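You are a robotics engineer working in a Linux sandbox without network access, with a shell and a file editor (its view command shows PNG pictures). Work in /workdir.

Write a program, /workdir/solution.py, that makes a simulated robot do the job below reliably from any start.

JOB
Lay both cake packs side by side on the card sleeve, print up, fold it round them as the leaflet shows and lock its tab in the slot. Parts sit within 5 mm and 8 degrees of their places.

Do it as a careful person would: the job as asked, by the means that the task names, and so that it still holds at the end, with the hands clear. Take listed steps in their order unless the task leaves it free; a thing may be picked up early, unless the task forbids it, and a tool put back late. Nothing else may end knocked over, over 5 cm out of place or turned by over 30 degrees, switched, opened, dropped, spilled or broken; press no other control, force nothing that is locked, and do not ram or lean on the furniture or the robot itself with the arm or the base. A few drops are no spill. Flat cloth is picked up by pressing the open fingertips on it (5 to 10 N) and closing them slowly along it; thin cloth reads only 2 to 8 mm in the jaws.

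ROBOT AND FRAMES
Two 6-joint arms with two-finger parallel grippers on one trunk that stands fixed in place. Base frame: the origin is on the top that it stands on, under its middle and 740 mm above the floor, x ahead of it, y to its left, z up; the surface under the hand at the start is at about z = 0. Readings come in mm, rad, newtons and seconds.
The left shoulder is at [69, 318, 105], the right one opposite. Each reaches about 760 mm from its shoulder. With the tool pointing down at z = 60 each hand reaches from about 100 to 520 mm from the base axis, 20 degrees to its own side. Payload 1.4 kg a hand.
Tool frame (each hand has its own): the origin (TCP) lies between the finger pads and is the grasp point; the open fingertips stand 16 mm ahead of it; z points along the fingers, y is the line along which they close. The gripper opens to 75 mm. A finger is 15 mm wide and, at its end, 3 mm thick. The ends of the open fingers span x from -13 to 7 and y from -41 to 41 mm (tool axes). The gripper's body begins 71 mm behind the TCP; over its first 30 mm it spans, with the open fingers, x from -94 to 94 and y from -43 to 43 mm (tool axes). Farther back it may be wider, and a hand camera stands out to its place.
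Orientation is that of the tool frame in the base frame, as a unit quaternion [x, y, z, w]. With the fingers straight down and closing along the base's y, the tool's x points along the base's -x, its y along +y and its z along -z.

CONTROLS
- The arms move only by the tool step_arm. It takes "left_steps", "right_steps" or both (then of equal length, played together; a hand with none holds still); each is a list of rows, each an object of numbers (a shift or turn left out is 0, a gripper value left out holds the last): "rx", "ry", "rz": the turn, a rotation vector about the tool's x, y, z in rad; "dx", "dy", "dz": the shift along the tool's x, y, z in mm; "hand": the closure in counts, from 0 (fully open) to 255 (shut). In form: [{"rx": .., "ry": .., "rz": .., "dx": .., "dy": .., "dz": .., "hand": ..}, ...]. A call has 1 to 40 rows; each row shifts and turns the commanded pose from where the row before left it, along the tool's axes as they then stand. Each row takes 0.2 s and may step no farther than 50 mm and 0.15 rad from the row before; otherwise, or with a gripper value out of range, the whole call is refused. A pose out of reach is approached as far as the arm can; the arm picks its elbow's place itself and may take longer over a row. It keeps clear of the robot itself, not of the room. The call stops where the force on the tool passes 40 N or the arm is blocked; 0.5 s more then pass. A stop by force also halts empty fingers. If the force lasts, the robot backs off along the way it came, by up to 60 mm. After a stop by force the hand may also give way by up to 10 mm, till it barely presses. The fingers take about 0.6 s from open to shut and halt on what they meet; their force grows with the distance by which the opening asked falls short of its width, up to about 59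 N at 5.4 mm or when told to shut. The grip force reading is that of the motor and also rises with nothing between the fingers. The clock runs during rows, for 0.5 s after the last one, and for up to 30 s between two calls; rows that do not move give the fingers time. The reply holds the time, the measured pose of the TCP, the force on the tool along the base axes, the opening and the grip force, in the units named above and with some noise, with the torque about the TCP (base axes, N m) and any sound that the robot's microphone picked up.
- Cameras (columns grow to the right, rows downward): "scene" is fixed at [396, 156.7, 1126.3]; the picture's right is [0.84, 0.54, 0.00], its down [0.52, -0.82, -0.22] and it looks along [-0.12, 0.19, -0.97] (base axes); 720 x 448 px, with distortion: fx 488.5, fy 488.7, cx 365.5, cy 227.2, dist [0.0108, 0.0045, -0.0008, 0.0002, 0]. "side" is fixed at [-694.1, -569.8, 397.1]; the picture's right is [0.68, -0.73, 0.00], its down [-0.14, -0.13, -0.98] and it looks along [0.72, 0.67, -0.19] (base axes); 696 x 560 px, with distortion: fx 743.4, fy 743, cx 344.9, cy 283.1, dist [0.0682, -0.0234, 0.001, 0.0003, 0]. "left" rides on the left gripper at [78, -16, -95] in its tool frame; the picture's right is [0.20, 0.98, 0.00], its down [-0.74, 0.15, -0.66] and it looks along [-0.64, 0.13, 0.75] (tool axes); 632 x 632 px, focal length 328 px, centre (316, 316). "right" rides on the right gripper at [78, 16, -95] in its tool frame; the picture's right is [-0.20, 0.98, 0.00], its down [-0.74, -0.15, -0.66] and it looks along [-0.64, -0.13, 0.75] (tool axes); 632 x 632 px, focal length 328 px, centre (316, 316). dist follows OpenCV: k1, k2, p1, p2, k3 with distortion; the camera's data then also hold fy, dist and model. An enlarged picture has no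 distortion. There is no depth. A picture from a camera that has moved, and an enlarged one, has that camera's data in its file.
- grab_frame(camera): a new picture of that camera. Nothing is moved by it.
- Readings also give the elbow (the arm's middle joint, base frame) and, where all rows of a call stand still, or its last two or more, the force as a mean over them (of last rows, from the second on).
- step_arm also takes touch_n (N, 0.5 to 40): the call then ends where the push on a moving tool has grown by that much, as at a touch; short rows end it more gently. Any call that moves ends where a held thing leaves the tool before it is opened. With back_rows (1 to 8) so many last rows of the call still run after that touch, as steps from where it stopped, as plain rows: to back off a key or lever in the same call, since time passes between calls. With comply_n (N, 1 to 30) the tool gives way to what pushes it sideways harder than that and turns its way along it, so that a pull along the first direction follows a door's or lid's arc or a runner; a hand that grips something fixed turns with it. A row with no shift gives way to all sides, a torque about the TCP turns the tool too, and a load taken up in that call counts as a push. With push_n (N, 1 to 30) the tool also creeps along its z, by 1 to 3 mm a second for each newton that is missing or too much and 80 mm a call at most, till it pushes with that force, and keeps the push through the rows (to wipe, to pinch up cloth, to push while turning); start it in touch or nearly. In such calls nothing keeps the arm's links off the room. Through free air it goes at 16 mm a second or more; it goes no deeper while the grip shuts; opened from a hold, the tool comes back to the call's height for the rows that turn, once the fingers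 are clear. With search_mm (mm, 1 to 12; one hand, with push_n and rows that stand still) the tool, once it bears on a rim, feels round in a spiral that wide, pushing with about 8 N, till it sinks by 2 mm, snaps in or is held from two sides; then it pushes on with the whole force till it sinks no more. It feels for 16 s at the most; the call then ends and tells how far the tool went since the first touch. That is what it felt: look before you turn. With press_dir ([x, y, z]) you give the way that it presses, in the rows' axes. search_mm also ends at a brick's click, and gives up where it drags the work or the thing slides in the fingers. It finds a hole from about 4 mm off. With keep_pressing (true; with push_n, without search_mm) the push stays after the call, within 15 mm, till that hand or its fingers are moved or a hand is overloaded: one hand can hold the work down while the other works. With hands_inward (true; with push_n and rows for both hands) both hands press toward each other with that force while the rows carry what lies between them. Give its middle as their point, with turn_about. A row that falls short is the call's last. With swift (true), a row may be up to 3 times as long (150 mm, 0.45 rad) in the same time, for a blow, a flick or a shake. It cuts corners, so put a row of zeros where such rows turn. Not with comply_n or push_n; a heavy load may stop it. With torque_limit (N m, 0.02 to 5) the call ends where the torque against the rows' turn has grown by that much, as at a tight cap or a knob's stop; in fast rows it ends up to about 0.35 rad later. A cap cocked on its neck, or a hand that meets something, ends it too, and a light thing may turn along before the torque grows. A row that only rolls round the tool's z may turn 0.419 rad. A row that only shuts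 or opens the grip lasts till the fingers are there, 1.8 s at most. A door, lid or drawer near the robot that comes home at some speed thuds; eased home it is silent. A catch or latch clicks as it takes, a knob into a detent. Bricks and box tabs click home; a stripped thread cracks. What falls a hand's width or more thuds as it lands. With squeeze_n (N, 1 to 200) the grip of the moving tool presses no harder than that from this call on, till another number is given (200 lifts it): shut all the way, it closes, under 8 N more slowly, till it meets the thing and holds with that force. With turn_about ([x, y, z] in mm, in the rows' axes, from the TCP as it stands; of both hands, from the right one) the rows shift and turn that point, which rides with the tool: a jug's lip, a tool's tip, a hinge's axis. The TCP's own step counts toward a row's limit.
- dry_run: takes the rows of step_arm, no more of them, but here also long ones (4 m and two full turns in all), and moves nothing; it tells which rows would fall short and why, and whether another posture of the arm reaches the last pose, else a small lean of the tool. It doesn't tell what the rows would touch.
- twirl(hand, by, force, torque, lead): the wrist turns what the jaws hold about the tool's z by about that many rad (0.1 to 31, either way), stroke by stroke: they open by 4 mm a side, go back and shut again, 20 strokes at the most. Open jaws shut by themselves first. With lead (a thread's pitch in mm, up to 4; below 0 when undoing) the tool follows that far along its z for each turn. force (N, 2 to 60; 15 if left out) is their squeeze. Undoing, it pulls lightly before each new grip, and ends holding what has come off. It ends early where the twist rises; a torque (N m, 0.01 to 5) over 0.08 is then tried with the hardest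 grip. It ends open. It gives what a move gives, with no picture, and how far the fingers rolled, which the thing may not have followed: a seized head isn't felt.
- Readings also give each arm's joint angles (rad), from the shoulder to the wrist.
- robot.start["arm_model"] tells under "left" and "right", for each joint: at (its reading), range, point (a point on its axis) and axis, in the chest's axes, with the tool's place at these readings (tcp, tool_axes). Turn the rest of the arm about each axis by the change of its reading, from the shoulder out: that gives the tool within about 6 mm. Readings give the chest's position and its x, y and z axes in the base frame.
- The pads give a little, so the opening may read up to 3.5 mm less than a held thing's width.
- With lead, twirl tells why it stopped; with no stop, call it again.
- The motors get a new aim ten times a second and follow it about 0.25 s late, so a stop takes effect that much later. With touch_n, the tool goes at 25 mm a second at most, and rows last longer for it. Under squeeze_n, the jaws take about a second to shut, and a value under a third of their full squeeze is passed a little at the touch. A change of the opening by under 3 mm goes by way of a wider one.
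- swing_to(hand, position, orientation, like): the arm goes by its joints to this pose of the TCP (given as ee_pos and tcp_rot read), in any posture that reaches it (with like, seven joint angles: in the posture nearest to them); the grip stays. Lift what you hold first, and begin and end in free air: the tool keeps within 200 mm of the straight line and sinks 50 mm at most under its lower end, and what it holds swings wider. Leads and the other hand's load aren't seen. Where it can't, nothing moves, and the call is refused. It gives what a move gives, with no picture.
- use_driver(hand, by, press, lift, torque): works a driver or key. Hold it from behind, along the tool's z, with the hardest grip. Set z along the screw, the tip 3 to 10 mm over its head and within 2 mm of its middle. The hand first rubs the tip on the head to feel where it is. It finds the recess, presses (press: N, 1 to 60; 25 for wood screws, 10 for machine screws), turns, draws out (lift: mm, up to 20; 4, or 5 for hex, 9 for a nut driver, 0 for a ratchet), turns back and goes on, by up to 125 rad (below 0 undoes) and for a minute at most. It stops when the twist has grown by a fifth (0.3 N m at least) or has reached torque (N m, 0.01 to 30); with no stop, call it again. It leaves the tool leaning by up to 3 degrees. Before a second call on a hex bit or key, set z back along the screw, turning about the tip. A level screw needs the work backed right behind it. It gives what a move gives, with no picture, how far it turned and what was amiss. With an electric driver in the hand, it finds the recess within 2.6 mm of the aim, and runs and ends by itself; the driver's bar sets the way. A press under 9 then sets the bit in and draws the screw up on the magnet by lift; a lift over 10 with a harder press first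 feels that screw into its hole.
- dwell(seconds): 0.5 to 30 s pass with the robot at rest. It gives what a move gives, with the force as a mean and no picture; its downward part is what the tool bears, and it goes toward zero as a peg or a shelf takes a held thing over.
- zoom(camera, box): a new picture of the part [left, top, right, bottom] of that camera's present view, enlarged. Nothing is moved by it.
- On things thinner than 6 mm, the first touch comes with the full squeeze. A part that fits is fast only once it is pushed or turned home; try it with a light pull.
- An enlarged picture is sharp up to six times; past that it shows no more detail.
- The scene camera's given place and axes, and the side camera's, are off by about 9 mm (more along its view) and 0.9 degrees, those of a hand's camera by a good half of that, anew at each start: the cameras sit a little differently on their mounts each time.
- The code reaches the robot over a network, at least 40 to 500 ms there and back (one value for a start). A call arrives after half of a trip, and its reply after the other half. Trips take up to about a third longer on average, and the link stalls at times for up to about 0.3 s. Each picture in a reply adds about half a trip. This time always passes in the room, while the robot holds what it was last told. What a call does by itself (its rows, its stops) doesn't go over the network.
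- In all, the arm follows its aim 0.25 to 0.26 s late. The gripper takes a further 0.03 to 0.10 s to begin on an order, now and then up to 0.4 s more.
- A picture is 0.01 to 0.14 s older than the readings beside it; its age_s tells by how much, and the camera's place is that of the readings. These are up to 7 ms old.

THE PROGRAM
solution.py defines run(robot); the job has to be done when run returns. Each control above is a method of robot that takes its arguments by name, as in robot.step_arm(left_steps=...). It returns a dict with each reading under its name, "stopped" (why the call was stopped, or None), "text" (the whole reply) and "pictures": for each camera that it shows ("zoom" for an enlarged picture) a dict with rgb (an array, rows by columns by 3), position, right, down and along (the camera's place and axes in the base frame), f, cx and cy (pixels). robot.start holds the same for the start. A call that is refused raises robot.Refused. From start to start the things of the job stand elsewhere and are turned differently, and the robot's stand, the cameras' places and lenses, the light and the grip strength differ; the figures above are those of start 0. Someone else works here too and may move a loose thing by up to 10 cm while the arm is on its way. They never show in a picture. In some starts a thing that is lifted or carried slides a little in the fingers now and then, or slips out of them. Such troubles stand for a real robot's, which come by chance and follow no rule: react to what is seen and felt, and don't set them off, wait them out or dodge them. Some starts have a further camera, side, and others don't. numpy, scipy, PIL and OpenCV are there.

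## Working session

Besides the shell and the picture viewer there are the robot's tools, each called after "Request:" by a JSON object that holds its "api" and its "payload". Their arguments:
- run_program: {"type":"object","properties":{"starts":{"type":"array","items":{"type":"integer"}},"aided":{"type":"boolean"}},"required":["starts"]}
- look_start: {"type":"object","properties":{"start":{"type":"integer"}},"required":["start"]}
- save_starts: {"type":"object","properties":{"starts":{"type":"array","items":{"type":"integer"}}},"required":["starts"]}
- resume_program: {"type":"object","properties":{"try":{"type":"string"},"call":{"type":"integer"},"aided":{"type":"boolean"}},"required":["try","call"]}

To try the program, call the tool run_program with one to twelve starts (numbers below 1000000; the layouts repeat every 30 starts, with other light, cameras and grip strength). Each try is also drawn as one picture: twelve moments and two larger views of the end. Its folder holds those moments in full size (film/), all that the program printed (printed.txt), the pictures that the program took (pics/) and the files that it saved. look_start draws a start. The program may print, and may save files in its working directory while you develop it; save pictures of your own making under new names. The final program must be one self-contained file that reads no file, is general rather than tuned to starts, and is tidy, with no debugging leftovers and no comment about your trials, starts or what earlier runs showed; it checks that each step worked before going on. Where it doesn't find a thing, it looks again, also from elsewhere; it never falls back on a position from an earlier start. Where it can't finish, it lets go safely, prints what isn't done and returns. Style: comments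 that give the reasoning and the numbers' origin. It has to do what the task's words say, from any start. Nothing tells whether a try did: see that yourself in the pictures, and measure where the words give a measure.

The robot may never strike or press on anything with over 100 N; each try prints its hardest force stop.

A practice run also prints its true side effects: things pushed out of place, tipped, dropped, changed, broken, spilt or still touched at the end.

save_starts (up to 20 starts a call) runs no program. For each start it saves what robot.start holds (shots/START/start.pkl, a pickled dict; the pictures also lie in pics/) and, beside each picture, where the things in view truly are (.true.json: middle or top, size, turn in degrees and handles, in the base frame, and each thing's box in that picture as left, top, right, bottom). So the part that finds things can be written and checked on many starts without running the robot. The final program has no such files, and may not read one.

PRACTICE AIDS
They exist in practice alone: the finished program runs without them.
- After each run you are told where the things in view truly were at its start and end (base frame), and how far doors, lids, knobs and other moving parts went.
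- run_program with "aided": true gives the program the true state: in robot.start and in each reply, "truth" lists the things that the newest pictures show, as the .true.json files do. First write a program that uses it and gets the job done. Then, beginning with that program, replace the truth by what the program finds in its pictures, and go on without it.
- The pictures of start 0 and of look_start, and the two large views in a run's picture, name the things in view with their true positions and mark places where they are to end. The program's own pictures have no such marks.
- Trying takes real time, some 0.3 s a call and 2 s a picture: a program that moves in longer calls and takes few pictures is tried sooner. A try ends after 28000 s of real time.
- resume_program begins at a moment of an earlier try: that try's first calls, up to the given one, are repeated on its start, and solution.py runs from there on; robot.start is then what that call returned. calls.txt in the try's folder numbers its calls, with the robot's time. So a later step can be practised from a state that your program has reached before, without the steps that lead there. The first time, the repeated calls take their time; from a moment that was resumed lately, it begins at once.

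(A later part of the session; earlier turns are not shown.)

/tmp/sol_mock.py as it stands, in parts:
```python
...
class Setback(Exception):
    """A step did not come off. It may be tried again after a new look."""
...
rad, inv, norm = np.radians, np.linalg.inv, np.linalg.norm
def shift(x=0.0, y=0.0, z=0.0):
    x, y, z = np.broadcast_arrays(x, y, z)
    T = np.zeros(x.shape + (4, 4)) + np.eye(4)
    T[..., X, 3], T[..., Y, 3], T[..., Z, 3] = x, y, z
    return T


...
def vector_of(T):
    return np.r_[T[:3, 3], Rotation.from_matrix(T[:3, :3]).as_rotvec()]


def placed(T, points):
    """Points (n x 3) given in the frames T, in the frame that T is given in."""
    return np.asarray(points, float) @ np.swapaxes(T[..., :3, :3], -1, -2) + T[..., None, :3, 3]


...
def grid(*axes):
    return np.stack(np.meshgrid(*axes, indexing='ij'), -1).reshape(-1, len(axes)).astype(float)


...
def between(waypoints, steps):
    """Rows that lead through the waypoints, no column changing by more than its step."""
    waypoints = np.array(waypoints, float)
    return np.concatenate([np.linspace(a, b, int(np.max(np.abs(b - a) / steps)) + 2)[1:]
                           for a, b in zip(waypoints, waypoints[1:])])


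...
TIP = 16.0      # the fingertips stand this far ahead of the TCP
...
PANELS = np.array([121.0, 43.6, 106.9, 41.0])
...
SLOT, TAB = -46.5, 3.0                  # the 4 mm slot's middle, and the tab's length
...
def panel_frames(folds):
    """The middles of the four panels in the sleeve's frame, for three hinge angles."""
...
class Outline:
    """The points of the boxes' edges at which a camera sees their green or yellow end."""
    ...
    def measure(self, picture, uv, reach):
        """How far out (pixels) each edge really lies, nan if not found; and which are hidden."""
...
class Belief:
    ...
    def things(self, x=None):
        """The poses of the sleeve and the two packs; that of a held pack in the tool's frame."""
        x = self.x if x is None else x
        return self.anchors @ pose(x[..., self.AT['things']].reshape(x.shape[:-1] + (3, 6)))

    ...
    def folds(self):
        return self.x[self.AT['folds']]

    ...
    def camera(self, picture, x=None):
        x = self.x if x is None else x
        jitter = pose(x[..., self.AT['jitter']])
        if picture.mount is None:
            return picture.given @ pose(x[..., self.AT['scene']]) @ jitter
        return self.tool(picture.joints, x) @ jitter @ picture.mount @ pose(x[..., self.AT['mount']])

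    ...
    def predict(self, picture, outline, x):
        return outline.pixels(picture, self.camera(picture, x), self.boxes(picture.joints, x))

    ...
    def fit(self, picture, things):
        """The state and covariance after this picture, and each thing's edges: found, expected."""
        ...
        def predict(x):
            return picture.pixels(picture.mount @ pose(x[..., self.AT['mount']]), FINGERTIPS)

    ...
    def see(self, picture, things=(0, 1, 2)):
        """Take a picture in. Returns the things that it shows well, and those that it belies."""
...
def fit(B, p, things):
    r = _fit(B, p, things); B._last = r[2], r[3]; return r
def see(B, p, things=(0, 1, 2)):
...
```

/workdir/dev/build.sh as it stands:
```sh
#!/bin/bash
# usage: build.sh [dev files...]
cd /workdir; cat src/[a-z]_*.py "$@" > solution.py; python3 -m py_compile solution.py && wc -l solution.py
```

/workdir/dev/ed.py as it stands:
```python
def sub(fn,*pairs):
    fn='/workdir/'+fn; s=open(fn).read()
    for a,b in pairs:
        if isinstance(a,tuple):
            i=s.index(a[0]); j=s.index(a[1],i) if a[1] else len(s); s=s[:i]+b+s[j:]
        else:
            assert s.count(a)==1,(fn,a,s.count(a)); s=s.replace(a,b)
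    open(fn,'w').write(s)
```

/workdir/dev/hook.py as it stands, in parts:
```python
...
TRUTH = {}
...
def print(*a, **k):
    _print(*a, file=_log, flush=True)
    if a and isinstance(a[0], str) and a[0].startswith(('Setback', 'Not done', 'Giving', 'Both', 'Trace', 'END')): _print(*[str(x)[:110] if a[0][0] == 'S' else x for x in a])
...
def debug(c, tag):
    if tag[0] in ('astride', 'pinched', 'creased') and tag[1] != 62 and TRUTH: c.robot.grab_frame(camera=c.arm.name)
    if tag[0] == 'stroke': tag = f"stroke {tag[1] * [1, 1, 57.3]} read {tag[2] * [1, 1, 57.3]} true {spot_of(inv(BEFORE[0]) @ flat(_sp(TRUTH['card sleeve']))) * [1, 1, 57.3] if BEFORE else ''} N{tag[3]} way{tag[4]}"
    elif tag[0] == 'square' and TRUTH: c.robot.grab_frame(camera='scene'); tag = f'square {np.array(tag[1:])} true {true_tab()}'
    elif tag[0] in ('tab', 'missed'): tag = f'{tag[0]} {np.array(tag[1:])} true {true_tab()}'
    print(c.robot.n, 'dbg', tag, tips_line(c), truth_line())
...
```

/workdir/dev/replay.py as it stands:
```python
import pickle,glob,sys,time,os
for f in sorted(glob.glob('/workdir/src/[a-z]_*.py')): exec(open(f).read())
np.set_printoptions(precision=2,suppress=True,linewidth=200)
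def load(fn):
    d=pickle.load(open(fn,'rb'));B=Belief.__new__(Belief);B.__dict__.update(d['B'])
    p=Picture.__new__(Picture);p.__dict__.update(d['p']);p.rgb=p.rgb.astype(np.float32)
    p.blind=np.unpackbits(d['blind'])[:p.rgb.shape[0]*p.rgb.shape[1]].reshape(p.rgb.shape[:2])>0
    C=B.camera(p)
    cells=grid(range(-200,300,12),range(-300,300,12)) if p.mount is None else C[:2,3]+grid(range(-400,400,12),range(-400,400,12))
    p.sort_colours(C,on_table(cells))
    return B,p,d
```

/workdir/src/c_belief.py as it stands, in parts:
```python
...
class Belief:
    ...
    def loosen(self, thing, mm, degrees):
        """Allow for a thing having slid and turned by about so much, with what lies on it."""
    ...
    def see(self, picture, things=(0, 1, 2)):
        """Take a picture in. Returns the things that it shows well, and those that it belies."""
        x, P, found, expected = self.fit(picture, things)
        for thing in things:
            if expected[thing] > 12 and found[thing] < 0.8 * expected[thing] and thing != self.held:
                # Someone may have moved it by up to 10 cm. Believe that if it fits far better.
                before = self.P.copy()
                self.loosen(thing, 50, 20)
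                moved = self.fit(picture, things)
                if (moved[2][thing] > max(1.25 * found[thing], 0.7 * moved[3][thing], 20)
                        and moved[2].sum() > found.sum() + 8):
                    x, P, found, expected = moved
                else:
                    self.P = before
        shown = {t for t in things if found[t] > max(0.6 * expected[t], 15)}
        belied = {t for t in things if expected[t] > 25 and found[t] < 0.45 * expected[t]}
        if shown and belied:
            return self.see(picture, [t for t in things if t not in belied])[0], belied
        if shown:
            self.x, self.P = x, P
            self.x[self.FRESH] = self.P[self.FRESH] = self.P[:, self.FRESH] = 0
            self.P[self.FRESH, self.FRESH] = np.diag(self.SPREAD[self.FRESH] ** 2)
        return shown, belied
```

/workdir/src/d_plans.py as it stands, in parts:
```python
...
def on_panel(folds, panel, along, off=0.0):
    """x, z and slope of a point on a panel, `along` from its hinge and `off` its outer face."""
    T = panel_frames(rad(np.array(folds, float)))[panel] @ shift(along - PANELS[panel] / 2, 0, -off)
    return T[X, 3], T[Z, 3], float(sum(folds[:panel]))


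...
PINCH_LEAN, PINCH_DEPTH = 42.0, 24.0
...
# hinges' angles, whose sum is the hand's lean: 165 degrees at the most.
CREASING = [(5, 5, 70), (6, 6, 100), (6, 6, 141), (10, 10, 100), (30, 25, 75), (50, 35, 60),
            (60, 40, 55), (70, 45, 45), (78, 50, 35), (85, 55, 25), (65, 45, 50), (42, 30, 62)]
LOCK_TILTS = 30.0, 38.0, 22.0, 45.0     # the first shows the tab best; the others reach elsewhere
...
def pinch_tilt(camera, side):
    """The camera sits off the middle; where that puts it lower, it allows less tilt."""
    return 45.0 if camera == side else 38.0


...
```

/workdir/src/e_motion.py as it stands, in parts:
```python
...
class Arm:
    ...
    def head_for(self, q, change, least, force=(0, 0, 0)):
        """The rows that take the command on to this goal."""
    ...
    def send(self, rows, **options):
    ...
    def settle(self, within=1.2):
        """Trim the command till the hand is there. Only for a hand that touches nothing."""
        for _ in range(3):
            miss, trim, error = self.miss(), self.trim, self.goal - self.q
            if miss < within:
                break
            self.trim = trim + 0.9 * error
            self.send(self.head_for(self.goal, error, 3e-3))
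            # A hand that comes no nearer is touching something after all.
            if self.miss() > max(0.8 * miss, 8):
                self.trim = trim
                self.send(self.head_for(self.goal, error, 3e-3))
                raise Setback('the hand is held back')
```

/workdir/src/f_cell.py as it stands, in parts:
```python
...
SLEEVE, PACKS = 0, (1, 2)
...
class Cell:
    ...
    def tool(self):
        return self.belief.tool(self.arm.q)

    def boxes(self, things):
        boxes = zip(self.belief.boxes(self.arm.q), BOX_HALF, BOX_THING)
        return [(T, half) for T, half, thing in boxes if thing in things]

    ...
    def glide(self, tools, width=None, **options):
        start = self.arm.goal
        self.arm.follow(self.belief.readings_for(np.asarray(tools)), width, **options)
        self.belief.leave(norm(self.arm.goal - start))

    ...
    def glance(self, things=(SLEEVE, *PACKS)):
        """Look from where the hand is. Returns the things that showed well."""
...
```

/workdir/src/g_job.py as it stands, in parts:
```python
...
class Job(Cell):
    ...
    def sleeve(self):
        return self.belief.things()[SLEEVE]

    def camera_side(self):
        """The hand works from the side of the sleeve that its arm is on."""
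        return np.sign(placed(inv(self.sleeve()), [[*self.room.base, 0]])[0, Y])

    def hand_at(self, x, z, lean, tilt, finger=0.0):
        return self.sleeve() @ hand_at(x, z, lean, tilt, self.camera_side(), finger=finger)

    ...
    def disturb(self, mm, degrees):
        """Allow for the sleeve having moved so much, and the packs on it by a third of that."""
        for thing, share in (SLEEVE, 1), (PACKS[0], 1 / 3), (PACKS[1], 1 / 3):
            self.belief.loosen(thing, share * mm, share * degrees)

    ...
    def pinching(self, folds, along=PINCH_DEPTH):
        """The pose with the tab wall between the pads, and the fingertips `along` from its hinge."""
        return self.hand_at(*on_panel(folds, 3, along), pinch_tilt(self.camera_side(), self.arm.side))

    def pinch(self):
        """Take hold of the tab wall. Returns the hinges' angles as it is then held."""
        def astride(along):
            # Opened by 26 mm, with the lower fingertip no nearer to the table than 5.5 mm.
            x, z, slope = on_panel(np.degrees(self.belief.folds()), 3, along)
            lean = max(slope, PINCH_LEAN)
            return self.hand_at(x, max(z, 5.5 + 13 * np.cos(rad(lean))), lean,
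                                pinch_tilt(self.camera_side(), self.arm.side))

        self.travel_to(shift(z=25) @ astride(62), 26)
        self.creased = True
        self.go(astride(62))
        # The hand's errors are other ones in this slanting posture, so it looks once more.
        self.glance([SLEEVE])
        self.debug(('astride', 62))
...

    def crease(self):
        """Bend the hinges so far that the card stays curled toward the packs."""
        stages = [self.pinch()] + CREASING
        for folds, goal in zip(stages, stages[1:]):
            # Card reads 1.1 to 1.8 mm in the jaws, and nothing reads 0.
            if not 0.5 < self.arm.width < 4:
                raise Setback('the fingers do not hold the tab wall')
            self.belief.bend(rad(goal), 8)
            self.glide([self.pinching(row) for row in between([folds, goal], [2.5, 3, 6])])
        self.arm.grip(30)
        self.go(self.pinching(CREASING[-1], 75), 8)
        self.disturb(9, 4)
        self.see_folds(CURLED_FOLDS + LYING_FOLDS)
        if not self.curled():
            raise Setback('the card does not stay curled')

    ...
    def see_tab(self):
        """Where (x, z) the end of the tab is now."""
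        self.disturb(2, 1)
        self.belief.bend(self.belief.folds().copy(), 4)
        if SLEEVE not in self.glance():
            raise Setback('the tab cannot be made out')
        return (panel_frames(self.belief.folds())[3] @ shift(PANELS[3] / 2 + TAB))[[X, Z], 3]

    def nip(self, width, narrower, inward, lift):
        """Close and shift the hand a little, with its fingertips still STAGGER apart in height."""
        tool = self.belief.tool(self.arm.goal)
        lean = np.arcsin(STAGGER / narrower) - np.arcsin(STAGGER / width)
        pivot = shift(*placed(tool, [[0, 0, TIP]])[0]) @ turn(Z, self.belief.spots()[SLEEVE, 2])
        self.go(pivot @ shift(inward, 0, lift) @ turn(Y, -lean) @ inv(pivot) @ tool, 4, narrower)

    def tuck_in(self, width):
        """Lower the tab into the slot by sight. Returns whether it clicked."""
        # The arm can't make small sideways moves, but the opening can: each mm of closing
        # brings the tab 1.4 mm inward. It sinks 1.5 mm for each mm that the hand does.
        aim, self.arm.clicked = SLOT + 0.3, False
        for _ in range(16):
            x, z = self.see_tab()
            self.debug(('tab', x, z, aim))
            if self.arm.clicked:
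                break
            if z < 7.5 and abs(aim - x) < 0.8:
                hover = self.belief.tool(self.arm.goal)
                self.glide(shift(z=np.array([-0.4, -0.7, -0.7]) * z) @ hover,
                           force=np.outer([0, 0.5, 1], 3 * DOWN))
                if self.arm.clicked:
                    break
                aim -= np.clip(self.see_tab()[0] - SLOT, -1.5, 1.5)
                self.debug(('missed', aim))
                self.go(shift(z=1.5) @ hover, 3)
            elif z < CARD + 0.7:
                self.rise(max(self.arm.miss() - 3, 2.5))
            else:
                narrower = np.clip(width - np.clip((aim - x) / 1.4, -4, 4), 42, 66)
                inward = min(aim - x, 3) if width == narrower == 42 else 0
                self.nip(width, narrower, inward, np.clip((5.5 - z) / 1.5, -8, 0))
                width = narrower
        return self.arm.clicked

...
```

```bash
cd /workdir; cat dev/hook.py; cat dev/ph.py dev/presses.py dev/lk.sh
```

```text
# ======================= dev hooks
import pickle, time as _time, traceback
np.set_printoptions(precision=1, suppress=True, linewidth=220)
TRUTH = {}
_print = print; _log = open('log.txt', 'w'); _T0 = _time.time()
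def print(*a, **k):
    _print(*a, file=_log, flush=True)
    if a and isinstance(a[0], str) and a[0].startswith(('Setback', 'Not done', 'Giving', 'Both', 'Trace', 'END')): _print(*[str(x)[:110] if a[0][0] == 'S' else x for x in a])
LOG = []; FORCES = []; RESUME = None
class Spy:
    def __init__(s, robot):
        s._r = robot; s.start = robot.start; s.Refused = robot.Refused; s.n = 0; s.note(robot.start)
    def note(s, r):
        s.last = r
        for t in r.get('truth') or []:
            if t['name'] != 'cake pack': TRUTH[t['name']] = t
        P = [t for t in r.get('truth') or [] if t['name'] == 'cake pack']
        if r.get('truth'): TRUTH['packs'] = P
        return r
    def __getattr__(s, k):
        def call(**kw):
            s.n += 1
            r = s.note(getattr(s._r, k)(**kw))
            if k == 'step_arm' and CELL:
                a = CELL[0].arm; FORCES.append((s.n, a.side, joints_for(pose_read(r, a.name), a.side), joints_for(a.aim, a.side), r[a.name + '_contact_force'], r[a.name + '_torque']))
            for l in r['text'].split('\n'):
                if l.startswith('heard'): print('   ', s.n, l)
            return r
        return call
def _sp(t): return np.r_[t['centre'][:2], rad(t['yaw'])]
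def truth_line(B=None):
    if 'card sleeve' not in TRUTH: return ''
    S = flat(_sp(TRUTH['card sleeve'])); o = f"T{np.r_[S[:2,3], TRUTH['card sleeve']['yaw']].round().astype(int)}"
    if TRUTH['card sleeve']['tilt']: o += f" tilt{TRUTH['card sleeve']['tilt']}"
    o += ' f' + str([round(TRUTH.get('card sleeve ' + k, {}).get('now', -99)) for k in ('side wall', 'top panel', 'tab wall')])
    for t in TRUTH.get('packs', []):
        e = spot_of(inv(S) @ flat(_sp(t))); o += f" P({e[0]:.1f},{e[1]:.1f},{t['centre'][2]:.0f}/{np.degrees(e[2])%180:.0f}" + (f" tilt{t['tilt']}" if t['tilt'] else '') + ')'
    return o
def belief_line(c):
    B = c.belief; th = B.things()
    if B.held: th[B.held] = c.tool() @ th[B.held]
    s = spot_of(th[0]); o = f"B{np.r_[s[:2], np.degrees(s[2])].round().astype(int)} f{np.degrees(B.folds()).round().astype(int)}"
    for T in th[1:]:
        e = spot_of(inv(th[0]) @ T); o += f" P({e[0]:.1f},{e[1]:.1f},{T[2,3]+20:.0f}/{np.degrees(e[2])%180:.0f})"
    return o
def overlay(B, p):
    im = p.rgb[..., ::-1].astype('B').copy(); im[p.blind, 2] = 120
    try:
        o = Outline(p, B.camera(p), B.boxes(p.joints), (0, 1, 2), p.blind); uv = B.predict(p, o, B.x); out, h = o.measure(p, uv, 3)
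        for a, b, c in zip(uv, out, h): cv2.circle(im, tuple(np.int32(a + .5)), 1, (255, 0, 0) if c and not abs(b) < 2.4 else (0, 255, 0) if abs(b) < 2.4 else (0, 0, 255), -1)
    except Exception as e: print('overlay', e)
    return im
CELL = []
_see = Belief.see; _fit = Belief.fit; _depth = [0]
def fit(B, p, things):
    r = _fit(B, p, things); B._last = r[2], r[3]; return r
def see(B, p, things=(0, 1, 2)):
    if _depth[0]: return _see(B, p, things)
    c = CELL[0]; t0 = _time.process_time(); before = B.tool(c.arm.q); rel0 = inv(before) @ B.things()[0]
    state = pickle.dumps(B.__dict__)
    _depth[0] = 1
    try: r = _see(B, p, things)
    finally: _depth[0] = 0
    n = c.robot.n; jump = (inv(B.things()[0]) @ B.tool(c.arm.q) - inv(rel0))[:3, 3]
    print(f"{n} see {'scene' if p.mount is None else 'hand'} {list(things)} ok{sorted(r[0])} no{sorted(r[1])} {B._last[0]}/{B._last[1]} {_time.process_time()-t0:.1f}s jump{jump} {belief_line(c)}\n        {truth_line()}")
    cv2.imwrite(f'ov{n:03d}.jpg', overlay(B, p))
    pickle.dump(dict(B=pickle.loads(state), things=things, p={k: (v.astype('B') if k == 'rgb' else v) for k, v in p.__dict__.items() if k in ('rgb', 'given', 'focal', 'centre', 'distortion', 'size', 'mount', 'joints')}, blind=np.packbits(p.blind), truth=dict(TRUTH)), open(f'see{n:03d}.pkl', 'wb'))
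    return r
Belief.see = see; Belief.fit = fit
_learn = Arm.learn
def learn(a):
    LOG.append((a.goal.copy(), a.heading.copy(), joints_for(a.aim, a.side) - a.q, a.weight_torques(a.goal)))
    print(a.robot.n, 'travel miss %.1f' % a.miss(), 'lag', (joints_for(a.aim, a.side) - a.q) * 1e3, 'head', a.heading.astype(int), 'err', (a.goal - a.q) * 1e3)
    _learn(a)
Arm.learn = learn
_mr = Cell.measure_room
def mr(c):
    CELL[:] = [c]; _mr(c)
    print('room leaflet', c.leaflet[:2], np.degrees(c.leaflet[2]).round(), 'edges', c.room.table.inside(c.room.base), 'offsets', np.degrees(c.belief.x[:6]), 'shift', c.belief.x[Belief.AT['shift']], 'true leaflet', spot_of(flat(_sp(TRUTH['twin pack leaflet'])) @ shift(0, -96))[:2] if 'twin pack leaflet' in TRUTH else '')
Cell.measure_room = mr

def tips_line(c):
    P = placed(inv(c.sleeve()) @ c.tool(), [[0, s * c.arm.width / 2, TIP] for s in (-1, 1)]); P = P[np.argsort(P[:, 0] + .3 * P[:, 2])]
    return f"B{P[0]} A{P[1]} w{c.arm.width} miss{c.arm.miss():.1f} F{c.robot.last.get(c.arm.name + '_contact_force')}"
def true_tab():
    try: return (panel_frames(rad([TRUTH['card sleeve ' + k]['now'] for k in ('side wall', 'top panel', 'tab wall')]))[3] @ shift(23.5))[[0, 2], 3]
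    except KeyError: return ''
def debug(c, tag):
    if tag[0] in ('astride', 'pinched', 'creased') and tag[1] != 62 and TRUTH: c.robot.grab_frame(camera=c.arm.name)
    if tag[0] == 'stroke': tag = f"stroke {tag[1] * [1, 1, 57.3]} read {tag[2] * [1, 1, 57.3]} true {spot_of(inv(BEFORE[0]) @ flat(_sp(TRUTH['card sleeve']))) * [1, 1, 57.3] if BEFORE else ''} N{tag[3]} way{tag[4]}"
    elif tag[0] == 'square' and TRUTH: c.robot.grab_frame(camera='scene'); tag = f'square {np.array(tag[1:])} true {true_tab()}'
    elif tag[0] in ('tab', 'missed'): tag = f'{tag[0]} {np.array(tag[1:])} true {true_tab()}'
    print(c.robot.n, 'dbg', tag, tips_line(c), truth_line())
BEFORE = []
_press = Cell.press
def press(c, *a):
    r = _press(c, *a); BEFORE[:] = [flat(_sp(TRUTH['card sleeve']))] if 'card sleeve' in TRUTH else []; return r
Cell.press = press
Job.debug = debug
class Pk(pickle.Pickler):
    def persistent_id(s, o):
        if isinstance(o, Spy): return 'robot'
        if isinstance(o, type) and globals().get(o.__name__) is o and o.__name__ in 'Job Cell Arm Belief Room Table Slides Picture'.split(): return o.__name__
    def reducer_override(s, o):
        if isinstance(o, (Job, Arm, Belief, Room, Table, Slides, Picture)):
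            d = dict(o.__dict__)
            if isinstance(o, Job): d['scenes'] = d['scenes'][:2]
            return copyreg._reconstructor, (type(o), object, None), d
        return NotImplemented
import copyreg, gzip
def checkpoint(c, name):
    with gzip.open(f'ck{c.robot.n:03d}_{name}.pkl', 'wb', compresslevel=1) as f: Pk(f).dump(c)
def restore(fn, robot):
    u = pickle.Unpickler(gzip.open(fn)); u.persistent_load = lambda k: robot if k == 'robot' else globals()[k]
    return u.load()
def traced(cls, name, show=lambda c, a, r: ''):
    f = getattr(cls, name)
    def g(c, *a, **k):
        if name in ('bring_sleeve', 'lay_packs', 'snug_packs', 'lock', 'tuck_in', 'push_over', 'curl'): checkpoint(c, name)
        print(f"{c.robot.n} > {name} [{_time.time()-_T0:.0f}s]"); r = f(c, *a, **k); print(c.robot.n, '<', name, show(c, a, r)); return r
    setattr(cls, name, g)
for _n in 'bring_sleeve slide drag_out pick_up release lay_packs snug_packs crease lock push_over tuck_in let_go find see_folds'.split():
    if _n != 'find': traced(Job, _n, lambda c, a, r: tips_line(c) + ' ' + truth_line())
traced(Cell, 'press', lambda c, a, r: f'sunk {r[2,3]-a[0][2,3]:.1f} ' + tips_line(c))
_restate = Arm.restate
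def restate(a):
    m = a.miss(); _restate(a); print(a.robot.n, f'restate {m:.1f} -> {a.miss():.1f}')
Arm.restate = restate
_settle = Arm.settle
def settle(a, within=1.2):
    m = a.miss(); n = a.robot.n; _settle(a, within); print(a.robot.n, f'settle {m:.1f} -> {a.miss():.1f} in {a.robot.n-n}')
Arm.settle = settle
_plan = Slides.plan
def plan(S, sleeve, packs):
    path, aside = _plan(S, sleeve, packs); f, cam = S.room.folding_room(path[[0, -1]])
    print('plan', path[0, :2], np.degrees(path[0, 2]).round(), '->', path[-1, :2], np.degrees(path[-1, 2]).round(), 'room', f, 'cam', cam[1], 'len %.0f' % S.apart(path[1:], path[:-1]).sum(), 'aside', aside)
    return path, aside
Slides.plan = plan
_run = run
def run(robot):
    robot = Spy(robot)
    try:
        if RESUME:
            job = restore(RESUME[0], robot); robot.n = int(RESUME[0].split('/ck')[1][:3]); CELL[:] = [job]
            RESUME[1](job)
        else: _run(robot)
    except Exception: print(traceback.format_exc())
    print('END', robot.n, 'calls', f'{_time.time()-_T0:.0f}s', truth_line(), '|', belief_line(CELL[0]))
    pickle.dump((LOG, FORCES), open('lag.pkl', 'wb'))
import sys,re
for d in sys.argv[1:]:
    L=open(d+'/log.txt').read().split('\n'); out=[]
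    for l in L:
        tag=None
        for k,t in (('< lay_packs','lay'),('< snug_packs','snug'),("'pinched', 0)",'pin'),('< crease','cre'),('< curl','curl'),('square [0]','over'),('square [1]','open'),('dbg tab','t'),('< tuck_in','in'),('END','end')):
            if k in l: tag=t
        m=re.search(r'T\[[^\]]*\]( tilt\d+)? f\[([^\]]*)\]([^|]*)',l)
        if tag and m:
            p=sorted(float(x) for x in re.findall(r'P\((-?[\d.]+),',m.group(3)))
            s=' '.join('%.0f'%x for x in p)+('' if tag in('lay','snug','ast','pin') else ' /'+(m.group(2).replace(' ','') if tag in('curl','end') else m.group(2).split(',')[2 if tag=='cre' else 0].strip()))
            if not (tag=='t' and out and out[-1]=='t:'+s): out.append(tag+':'+s)
    print(d[-7:],' | '.join(out))
import sys,re,numpy as np
R=[]
for d in sys.argv[1:]:
    try: L=open(d+'/log.txt').read().split('\n')
    except: continue
    prev=None
    for l in L:
        m=re.match(r'(\d+) dbg tab \[([^\]]*)\] true \[([^\]]*)\].* w([\d.]+) .*f\[([^\]]*)\](.*)',l)
        if m:
            x,z,aim=map(float,m[2].split()); tx,tz=map(float,m[3].split()); f=list(map(int,m[5].split(',')))
            prev=(x,z,tx,tz,f[0]) if z<7.5 and abs(aim-x)<.8 and z>1.8 else None
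        m=re.search(r'f\[(\d+), (\d+), (\d+)\]',l)
        if prev and m and ('dbg missed' in l or '< tuck_in' in l):
            f=np.radians(np.cumsum(list(map(int,m.groups())))); ex=60.5+np.cos(f)@[43.6,106.9,44]
            R.append(prev+('missed' in l,ex,int(m[1]),int(m[3])-int(m[1]))); prev=None
R=np.array(R,float); np.set_printoptions(precision=1,suppress=True)
print(len(R),'presses, missed',R[:,5].sum(),'true-belief x',(R[:,2]-R[:,0]).mean(),(R[:,2]-R[:,0]).std())
for lo,hi in [(-49,-46.7),(-46.7,-46.3),(-46.3,-45.9),(-45.9,-45.5),(-45.5,-43)]:
    k=(R[:,0]>=lo)&(R[:,0]<hi); ok=k&(R[:,5]==0)
    print(lo,hi,k.sum(),'missed',R[k,5].sum(),'drift',np.round([(R[k,6]-R[k,2]).mean(),(R[k,6]-R[k,2]).std()],1),'tab-side',R[ok,8])
for lo,hi in [(0,3.5),(3.5,4.5),(4.5,5.5),(5.5,6.5),(6.5,7.5)]:
    k=(R[:,1]>=lo)&(R[:,1]<hi); print('z',lo,hi,k.sum(),'missed',R[k,5].sum(), 'dside',(R[k,7]-R[k,4]))
print(R[R[:,5]==1])
cat $(ls -d runs/*_start$1 | tail -1)/log.txt | grep "dbg\|< crease\|< curl\|< lock\|< tuck\|click\|Setback" | grep -v "astride\|'creased" | cut -c1-220 | sed 's/miss[0-9.]* //; s/F[^T]* T\[[^]]*\]//; s/,22\/[0-9]*//g'
```

```bash
cd /workdir; cat dev/t_see.py | head -40; grep -n "^150 \|^14[0-9] \|^15[0-9] " runs/074_start115/log.txt | cut -c1-260 | head -30; for d in runs/074_*; do echo -n "$(grep -c 'dbg tab' $d/log.txt)/$(grep -c 'dbg missed' $d/log.txt) "; done
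```

```text
exec(open('/workdir/dev/replay.py').read())
sw=[]
for fn in sorted(glob.glob(sys.argv[1]+'/see*.pkl')):
    B,p,d=load(fn)
    x,P,found,exp=B.fit(p,d['things'])
    s=x[Belief.AT['swell']];sw.append(s)
    T=d['truth'];f=[T.get('card sleeve '+k,{}).get('now',-1) for k in ('side wall','top panel','tab wall')]
    print(fn[-7:-4],found,exp,s,np.degrees(x[Belief.AT['folds']]).round(1),f)
print(np.mean(sw,0),np.std(sw,0))
191:140 < release B[ 2.6  0.2 57. ] A[64.7  0.3 56.9] w62.1 miss1.2 F[-0.3, -0.1, 0.0] T[358 468 122] f[0, 0, 20] P(-275.2,393.7,20/79) P(35.2,1.6,22/90)
192:141 see hand [0, 1, 2] ok[0, 2] no[] [117   0 104]/[118   0 104] 0.5s jump[0.9 0.6 0.8] B[356 462 122] f[ 0  0 19] P(-276.6,394.6,20/80) P(34.3,1.4,22/90)
194:141 > pick_up [617s]
195:142 travel miss 1.9 lag [ -7.5   6.7  -6.5  -2.7  -4.4 -10. ] head [-1  1 -1 -1 -1 -1] err [ -6.3   1.9   0.5   0.5  -0.7 -10. ]
196:143 see hand [0, 1, 2] ok[1] no[] [ 0 83  0]/[  0 102   0] 0.2s jump[ 0.   2.  -0.1] B[356 463 122] f[ 0  0 19] P(-277.4,392.4,20/80) P(34.3,1.4,22/90)
198:144 settle 1.2 -> 1.2 in 0
199:145 settle 2.1 -> 2.1 in 0
200:147 < pick_up B[-301.2  396.7   47. ] A[-253.1  388.2   47.4] w48.8 miss2.1 F[-0.2, -0.1, -0.7] T[358 468 122] f[0, 0, 20] P(-276.6,393.3,26/79) P(35.2,1.6,22/90)
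201:149 travel miss 3.4 lag [  1.3   6.  -15.4   5.    5.4   7.1] head [-1  1 -1  1  1  1] err [ 3.   0.7 -8.  -1.2  1.6  1.2]
202:150 see hand [0, 1, 2] ok[0, 2] no[1] [17  0 46]/[17  0 46] 0.6s jump[-1.9  0.1  0.7] B[356 463 122] f[ 0  0 19] P(-39.9,3.6,43/90) P(34.3,1.5,22/90)
204:154 settle 1.9 -> 2.6 in 3
206:157 > let_go [670s]
207:158 > release [673s]
5/0 7/0 7/0 3/0 4/0 5/0 6/0 3/0 8/2 4/0 6/0 4/0 
```

```bash
cd /workdir; cat > /tmp/e.py <<'EOF'
import sys; sys.path.insert(0,'/workdir/dev')
from ed import sub
sub('src/c_belief.py',
("""            if expected[thing] > 12 and found[thing] < 0.8 * expected[thing] and thing != self.held:
                # Someone may have moved it by up to 10 cm. Believe that if it fits far better.
                before = self.P.copy()
                self.loosen(thing, 50, 20)
""","""            if expected[thing] > 12 and found[thing] < 0.8 * expected[thing]:
                # It may have slid between the pads, or someone may have moved it by up to 10 cm.
                # Believe that if it fits far better.
                before = self.P.copy()
                if thing == self.held:
                    at = self.AT['things'].start + 6 * thing + np.arange(6)
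                    self.P[at, at] += np.square([12, 0, 12, 0, 0.2, 0])
                else:
                    self.loosen(thing, 50, 20)
"""))
sub('src/e_motion.py',
(("        for _ in range(3):\n            miss, trim, error",None),
"""        first, trim = self.miss(), self.trim
        for _ in range(3):
            miss, error = self.miss(), self.goal - self.q
            if miss < within:
                break
            self.trim = self.trim + 0.9 * error
            self.send(self.head_for(self.goal, error, 3e-3))
            if self.miss() > max(0.8 * miss, 8):
                break
        # A hand that comes no nearer is touching something after all, and must not press on.
        if self.miss() > max(0.7 * first, 3):
            self.trim = trim
            self.send(self.head_for(self.goal, error, 3e-3))
            if self.miss() > 8:
                raise Setback('the hand is held back')
"""))
EOF
python3 /tmp/e.py; cat dev/replay.py; sed -n 204,215p runs/074_start115/log.txt | cut -c1-250
```

```text
import pickle,glob,sys,time,os
for f in sorted(glob.glob('/workdir/src/[a-z]_*.py')): exec(open(f).read())
np.set_printoptions(precision=2,suppress=True,linewidth=200)
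def load(fn):
    d=pickle.load(open(fn,'rb'));B=Belief.__new__(Belief);B.__dict__.update(d['B'])
    p=Picture.__new__(Picture);p.__dict__.update(d['p']);p.rgb=p.rgb.astype(np.float32)
    p.blind=np.unpackbits(d['blind'])[:p.rgb.shape[0]*p.rgb.shape[1]].reshape(p.rgb.shape[:2])>0
    C=B.camera(p)
    cells=grid(range(-200,300,12),range(-300,300,12)) if p.mount is None else C[:2,3]+grid(range(-400,400,12),range(-400,400,12))
    p.sort_colours(C,on_table(cells))
    return B,p,d
154 settle 1.9 -> 2.6 in 3
Setback: the hand is held back
157 > let_go [670s]
158 > release [673s]
160 < release B[-56.2  -3.4  45.9] A[ 5.7 -3.6 45.5] w61.9 miss3.2 F[-0.7, 0.4, -0.9] T[356 471 122] f[0, 0, 20] P(-24.3,-4.9,22/89) P(37.4,1.4,22/90)
161 < let_go B[-58.2   4.7  90.6] A[ 3.7  4.5 90.2] w61.9 miss4.1 F[-1.7, -0.9, -1.8] T[356 471 122] f[0, 0, 20] P(-24.3,-4.9,22/89) P(37.4,1.4,22/90)
162 travel miss 1.5 lag [-0.3  9.4 -9.   9.4  2.9  7.5] head [-1  1  1  1  1  1] err [ 1.2  4.1 -7.6  3.6 -1.   1.6]
163 see hand [0, 1, 2] ok[0, 1, 2] no[] [90 87 91]/[98 87 97] 0.6s jump[-7.6  0.1 -0.7] B[352 470 122] f[ 0  0 19] P(-27.8,-5.5,21/89) P(32.6,1.3,22/90)
        T[356 471 122] f[0, 0, 20] P(-24.3,-4.9,22/89) P(37.4,1.4,22/90)
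163 > lay_packs [683s]
164 travel miss 1.8 lag [ 2.6 -0.2 -6.5  4.2  3.1  7.1] head [-1 -1  1 -1  1  1] err [ 4.   1.5 -4.7  6.8 -0.8  1.1]
165 see hand [0, 1, 2] ok[0, 1, 2] no[] [90 83 93]/[98 83 97] 0.1s jump[ 0.2  0.1 -0.1] B[352 470 122] f[ 0  0 19] P(-27.8,-5.4,21/90) P(32.5,1.3,22/91)
```

```bash
cd /workdir; cat > /tmp/t.py <<'EOF'
exec(open('/workdir/dev/replay.py').read())
import cv2
def ov(B,p):
    im = p.rgb[..., ::-1].astype('B').copy()
    o = Outline(p, B.camera(p), B.boxes(p.joints), (0, 1, 2), p.blind); uv = B.predict(p, o, B.x); out, h = o.measure(p, uv, 3)
    for a, b, c in zip(uv, out, h): cv2.circle(im, tuple(np.int32(a + .5)), 1, (255, 0, 0) if c and not abs(b) < 2.4 else (0, 255, 0) if abs(b) < 2.4 else (0, 0, 255), -1)
    return im
n=0
for fn in sorted(glob.glob('runs/07[24]_*/see*.pkl')):
    d=pickle.load(open(fn,'rb'))
    if not d['B']['held']: continue
    B,p,d=load(fn); h=B.held; T0=B.things()[h]
    _,_,f0,e0=B.fit(p,d['things'])
    if f0[h]>=0.8*e0[h]: n+=1; continue
    r=B.see(p,d['things'])
    print(fn,h,f0,e0,r,vector_of(inv(T0)@B.things()[h]))
    if '115/see150' in fn: cv2.imwrite('dev/m.png',ov(B,p))
print(n,'fine')
EOF
python3 /tmp/t.py
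```

```text
runs/072_start102/see108.pkl 2 [96  4 54] [96  4 70] ({0, 2}, set()) [ 0.75  0.52 -0.46  0.   -0.01  0.  ]
runs/072_start104/see152.pkl 1 [ 1 54  0] [101  73   0] ({0, 1}, set()) [-0.25  0.28 -1.36  0.   -0.02 -0.  ]
runs/072_start104/see350.pkl 2 [ 0 40 43] [ 0 40 54] ({1, 2}, set()) [ 0.01  0.03 -0.3  -0.   -0.   -0.01]
runs/072_start105/see020.pkl 1 [ 0 51  0] [ 0 75  0] ({1}, set()) [-0.04  0.46 -6.62 -0.   -0.01  0.  ]
runs/072_start105/see102.pkl 1 [102  38  21] [102  61  21] ({0, 1, 2}, set()) [-0.96 -0.25 -0.25  0.   -0.   -0.01]
runs/072_start107/see020.pkl 1 [ 0 35  0] [ 0 60  0] (set(), set()) [ 0.  0.  0. -0.  0. -0.]
runs/072_start107/see126.pkl 1 [112  33   0] [112  57   0] ({0}, set()) [-0.51 -0.05  0.01  0.   -0.02 -0.01]
runs/074_start102/see139.pkl 2 [99  0 50] [99  0 68] ({0, 2}, set()) [ 0.72  0.52 -0.13  0.   -0.01  0.01]
runs/074_start111/see023.pkl 1 [ 0 58 55] [ 0 84 55] ({1, 2}, set()) [ 2.07  0.52 -9.04  0.01 -0.05  0.  ]
runs/074_start115/see038.pkl 1 [82 57  0] [85 77  0] ({0, 1}, set()) [ 0.1  -0.58 -1.59 -0.   -0.01 -0.  ]
72 fine
```

```bash
cd /workdir; cat > /tmp/t2.py <<'EOF'
exec(open('/tmp/t.py').read().split('n=0')[0])
fn='runs/074_start115/see150.pkl'
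B,p,d=load(fn); h=B.held; print(h); T0=B.things()[h]
a=ov(B,p)
print(B.fit(p,d['things'])[2:])
r=B.see(p,d['things']); print(r,vector_of(inv(T0)@B.things()[h]))
cv2.imwrite('dev/m.png',np.hstack([a,ov(B,p)]))
print(d['truth']['packs'])
EOF
python3 /tmp/t2.py
```

```text
1
(array([17, 78, 59]), array([17, 78, 59]))
({0, 1, 2}, set()) [ -1.56  -0.27 -15.89  -0.     0.    -0.01]
[{'name': 'cake pack', 'centre': [376.0, 433.0, 27.0], 'size': [120.0, 50.0, 40.0], 'yaw': -149.0, 'tilt': 0, 'foot_top_z': [6.0, 47.0]}, {'name': 'cake pack', 'centre': [338.0, 497.0, 22.0], 'size': [120.0, 50.0, 40.0], 'yaw': -148.0, 'tilt': 0, 'foot_top_z': [2.0, 42.0]}]
```

View /workdir/dev/m.png

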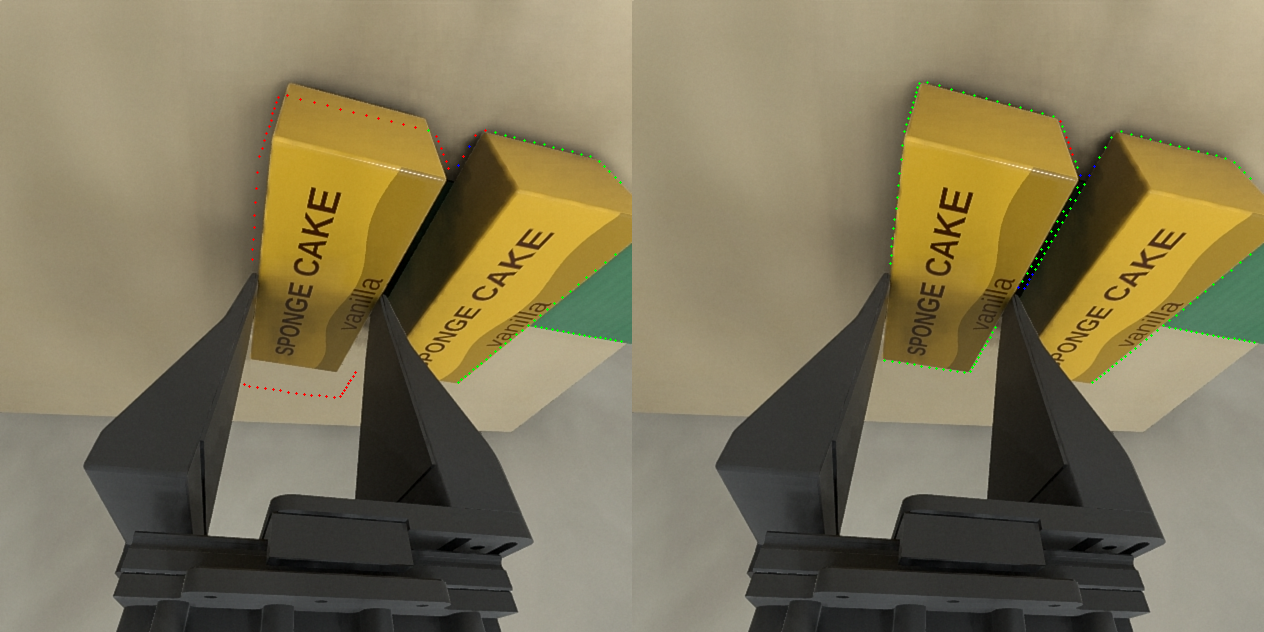

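```bash
cd /workdir; cat > /tmp/e.py <<'EOF'
import sys; sys.path.insert(0,'/workdir/dev')
from ed import sub
sub('src/g_job.py',
("""            # Opened by 26 mm, with the lower fingertip no nearer to the table than 5.5 mm.
            x, z, slope = on_panel(np.degrees(self.belief.folds()), 3, along)
            lean = max(slope, PINCH_LEAN)
            return self.hand_at(x, max(z, 5.5 + 13 * np.cos(rad(lean))), lean,
                                pinch_tilt(self.camera_side(), self.arm.side))

""","""            x, z, slope = on_panel(np.degrees(self.belief.folds()), 3, along)
            lean = max(slope, PINCH_LEAN)
            return self.hand_at(x, max(z, lowest + 13 * np.cos(rad(lean))), lean,
                                pinch_tilt(self.camera_side(), self.arm.side))

        # Opened by 26 mm, the lower fingertip passes 5.5 mm over the table. It keeps higher where
        # it comes in from beyond the table's edge, on which it could catch.
        inside = self.room.table.inside(placed(self.sleeve(), grid([215, 285], [0], [0]))).min(-1)
        lowest = 8 if inside.min() < 0 < inside.max() else 5.5
"""),
("""        stages = [self.pinch()] + CREASING
""","""        stages, along = [self.pinch()] + CREASING, PINCH_DEPTH
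"""),
("""            self.glide([self.pinching(row) for row in between([folds, goal], [2.5, 3, 6])])
""","""            self.glide([self.pinching(row, along) for row in between([folds, goal], [2.5, 3, 6])])
            if goal == HALF_CREASED:
                along = self.pinch_depth()
            self.debug(('creased', goal))
"""),
("""    def crease(self):
""","""    def pinch_depth(self):
        \"\"\"How far from its hinge the tab wall is held: the jaws squeeze it out by some mm.\"\"\"
        self.disturb(6, 2)
        if SLEEVE not in self.glance():
            return PINCH_DEPTH
        wall = self.sleeve() @ panel_frames(self.belief.folds())[3] @ shift(-PANELS[3] / 2)
        self.debug(('depth', (inv(wall) @ self.tool() @ shift(z=TIP))[:3, 3]))
        return np.clip((inv(wall) @ self.tool() @ shift(z=TIP))[X, 3], 20, 38)

    def crease(self):
"""),
("""        aim, self.arm.clicked = SLOT + 0.3, False
""","""        # Pressed down, it drifts outward by half a mm, so it is aimed that much inside.
        aim, self.arm.clicked = SLOT + 0.7, False
"""),
("It sinks 1.5 mm for each","It sinks 1.7 mm for each"),
("abs(aim - x) < 0.8:","abs(aim - x) < 0.7:"),
("""aim -= np.clip(self.see_tab()[0] - SLOT, -1.5, 1.5)""","""aim -= np.clip(self.see_tab()[0] - SLOT, -1.5, 1.5)"""),
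("""                self.nip(width, narrower, inward, np.clip((5.5 - z) / 1.5, -8, 0))
""","""                # While it is far off, it stays high enough not to catch on the lip.
                height = np.clip(4.7 + 0.8 * abs(aim - x), 5.5, 10)
                self.nip(width, narrower, inward, np.clip((height - z) / 1.7, -8, 0))
"""),
("""@ inv(pivot) @ tool, 4, narrower)
""","""@ inv(pivot) @ tool, 4, narrower)
        # Closing jaws overshoot, and take another moment to come back.
        if abs(self.arm.width - narrower) > 1.2:
            self.arm.send([{}])
"""))
sub('src/d_plans.py',
("""CREASING = [(5, 5, 70), (6, 6, 100), (6, 6, 141), (10, 10, 100), (30, 25, 75), (50, 35, 60),
            (60, 40, 55), (70""","""HALF_CREASED = 60, 40, 55       # from here on, the hand's camera sees side wall and top well
CREASING = [(5, 5, 70), (6, 6, 100), (6, 6, 141), (10, 10, 100), (30, 25, 75), (50, 35, 60),
            HALF_CREASED, (70"""))
sub('dev/hook.py',("if tag[0] in ('astride', 'pinched', 'creased') and tag[1] != 62 and TRUTH: c.robot.grab_frame(camera=c.arm.name)",
"if tag[0] == 'creased' and tag[1] != (85, 55, 25): return\n    if tag[0] in ('pinched', 'creased') and TRUTH: c.robot.grab_frame(camera=c.arm.name)"))
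EOF
python3 /tmp/e.py; bash dev/build.sh dev/hook.py
```

```text
2329 solution.py
```

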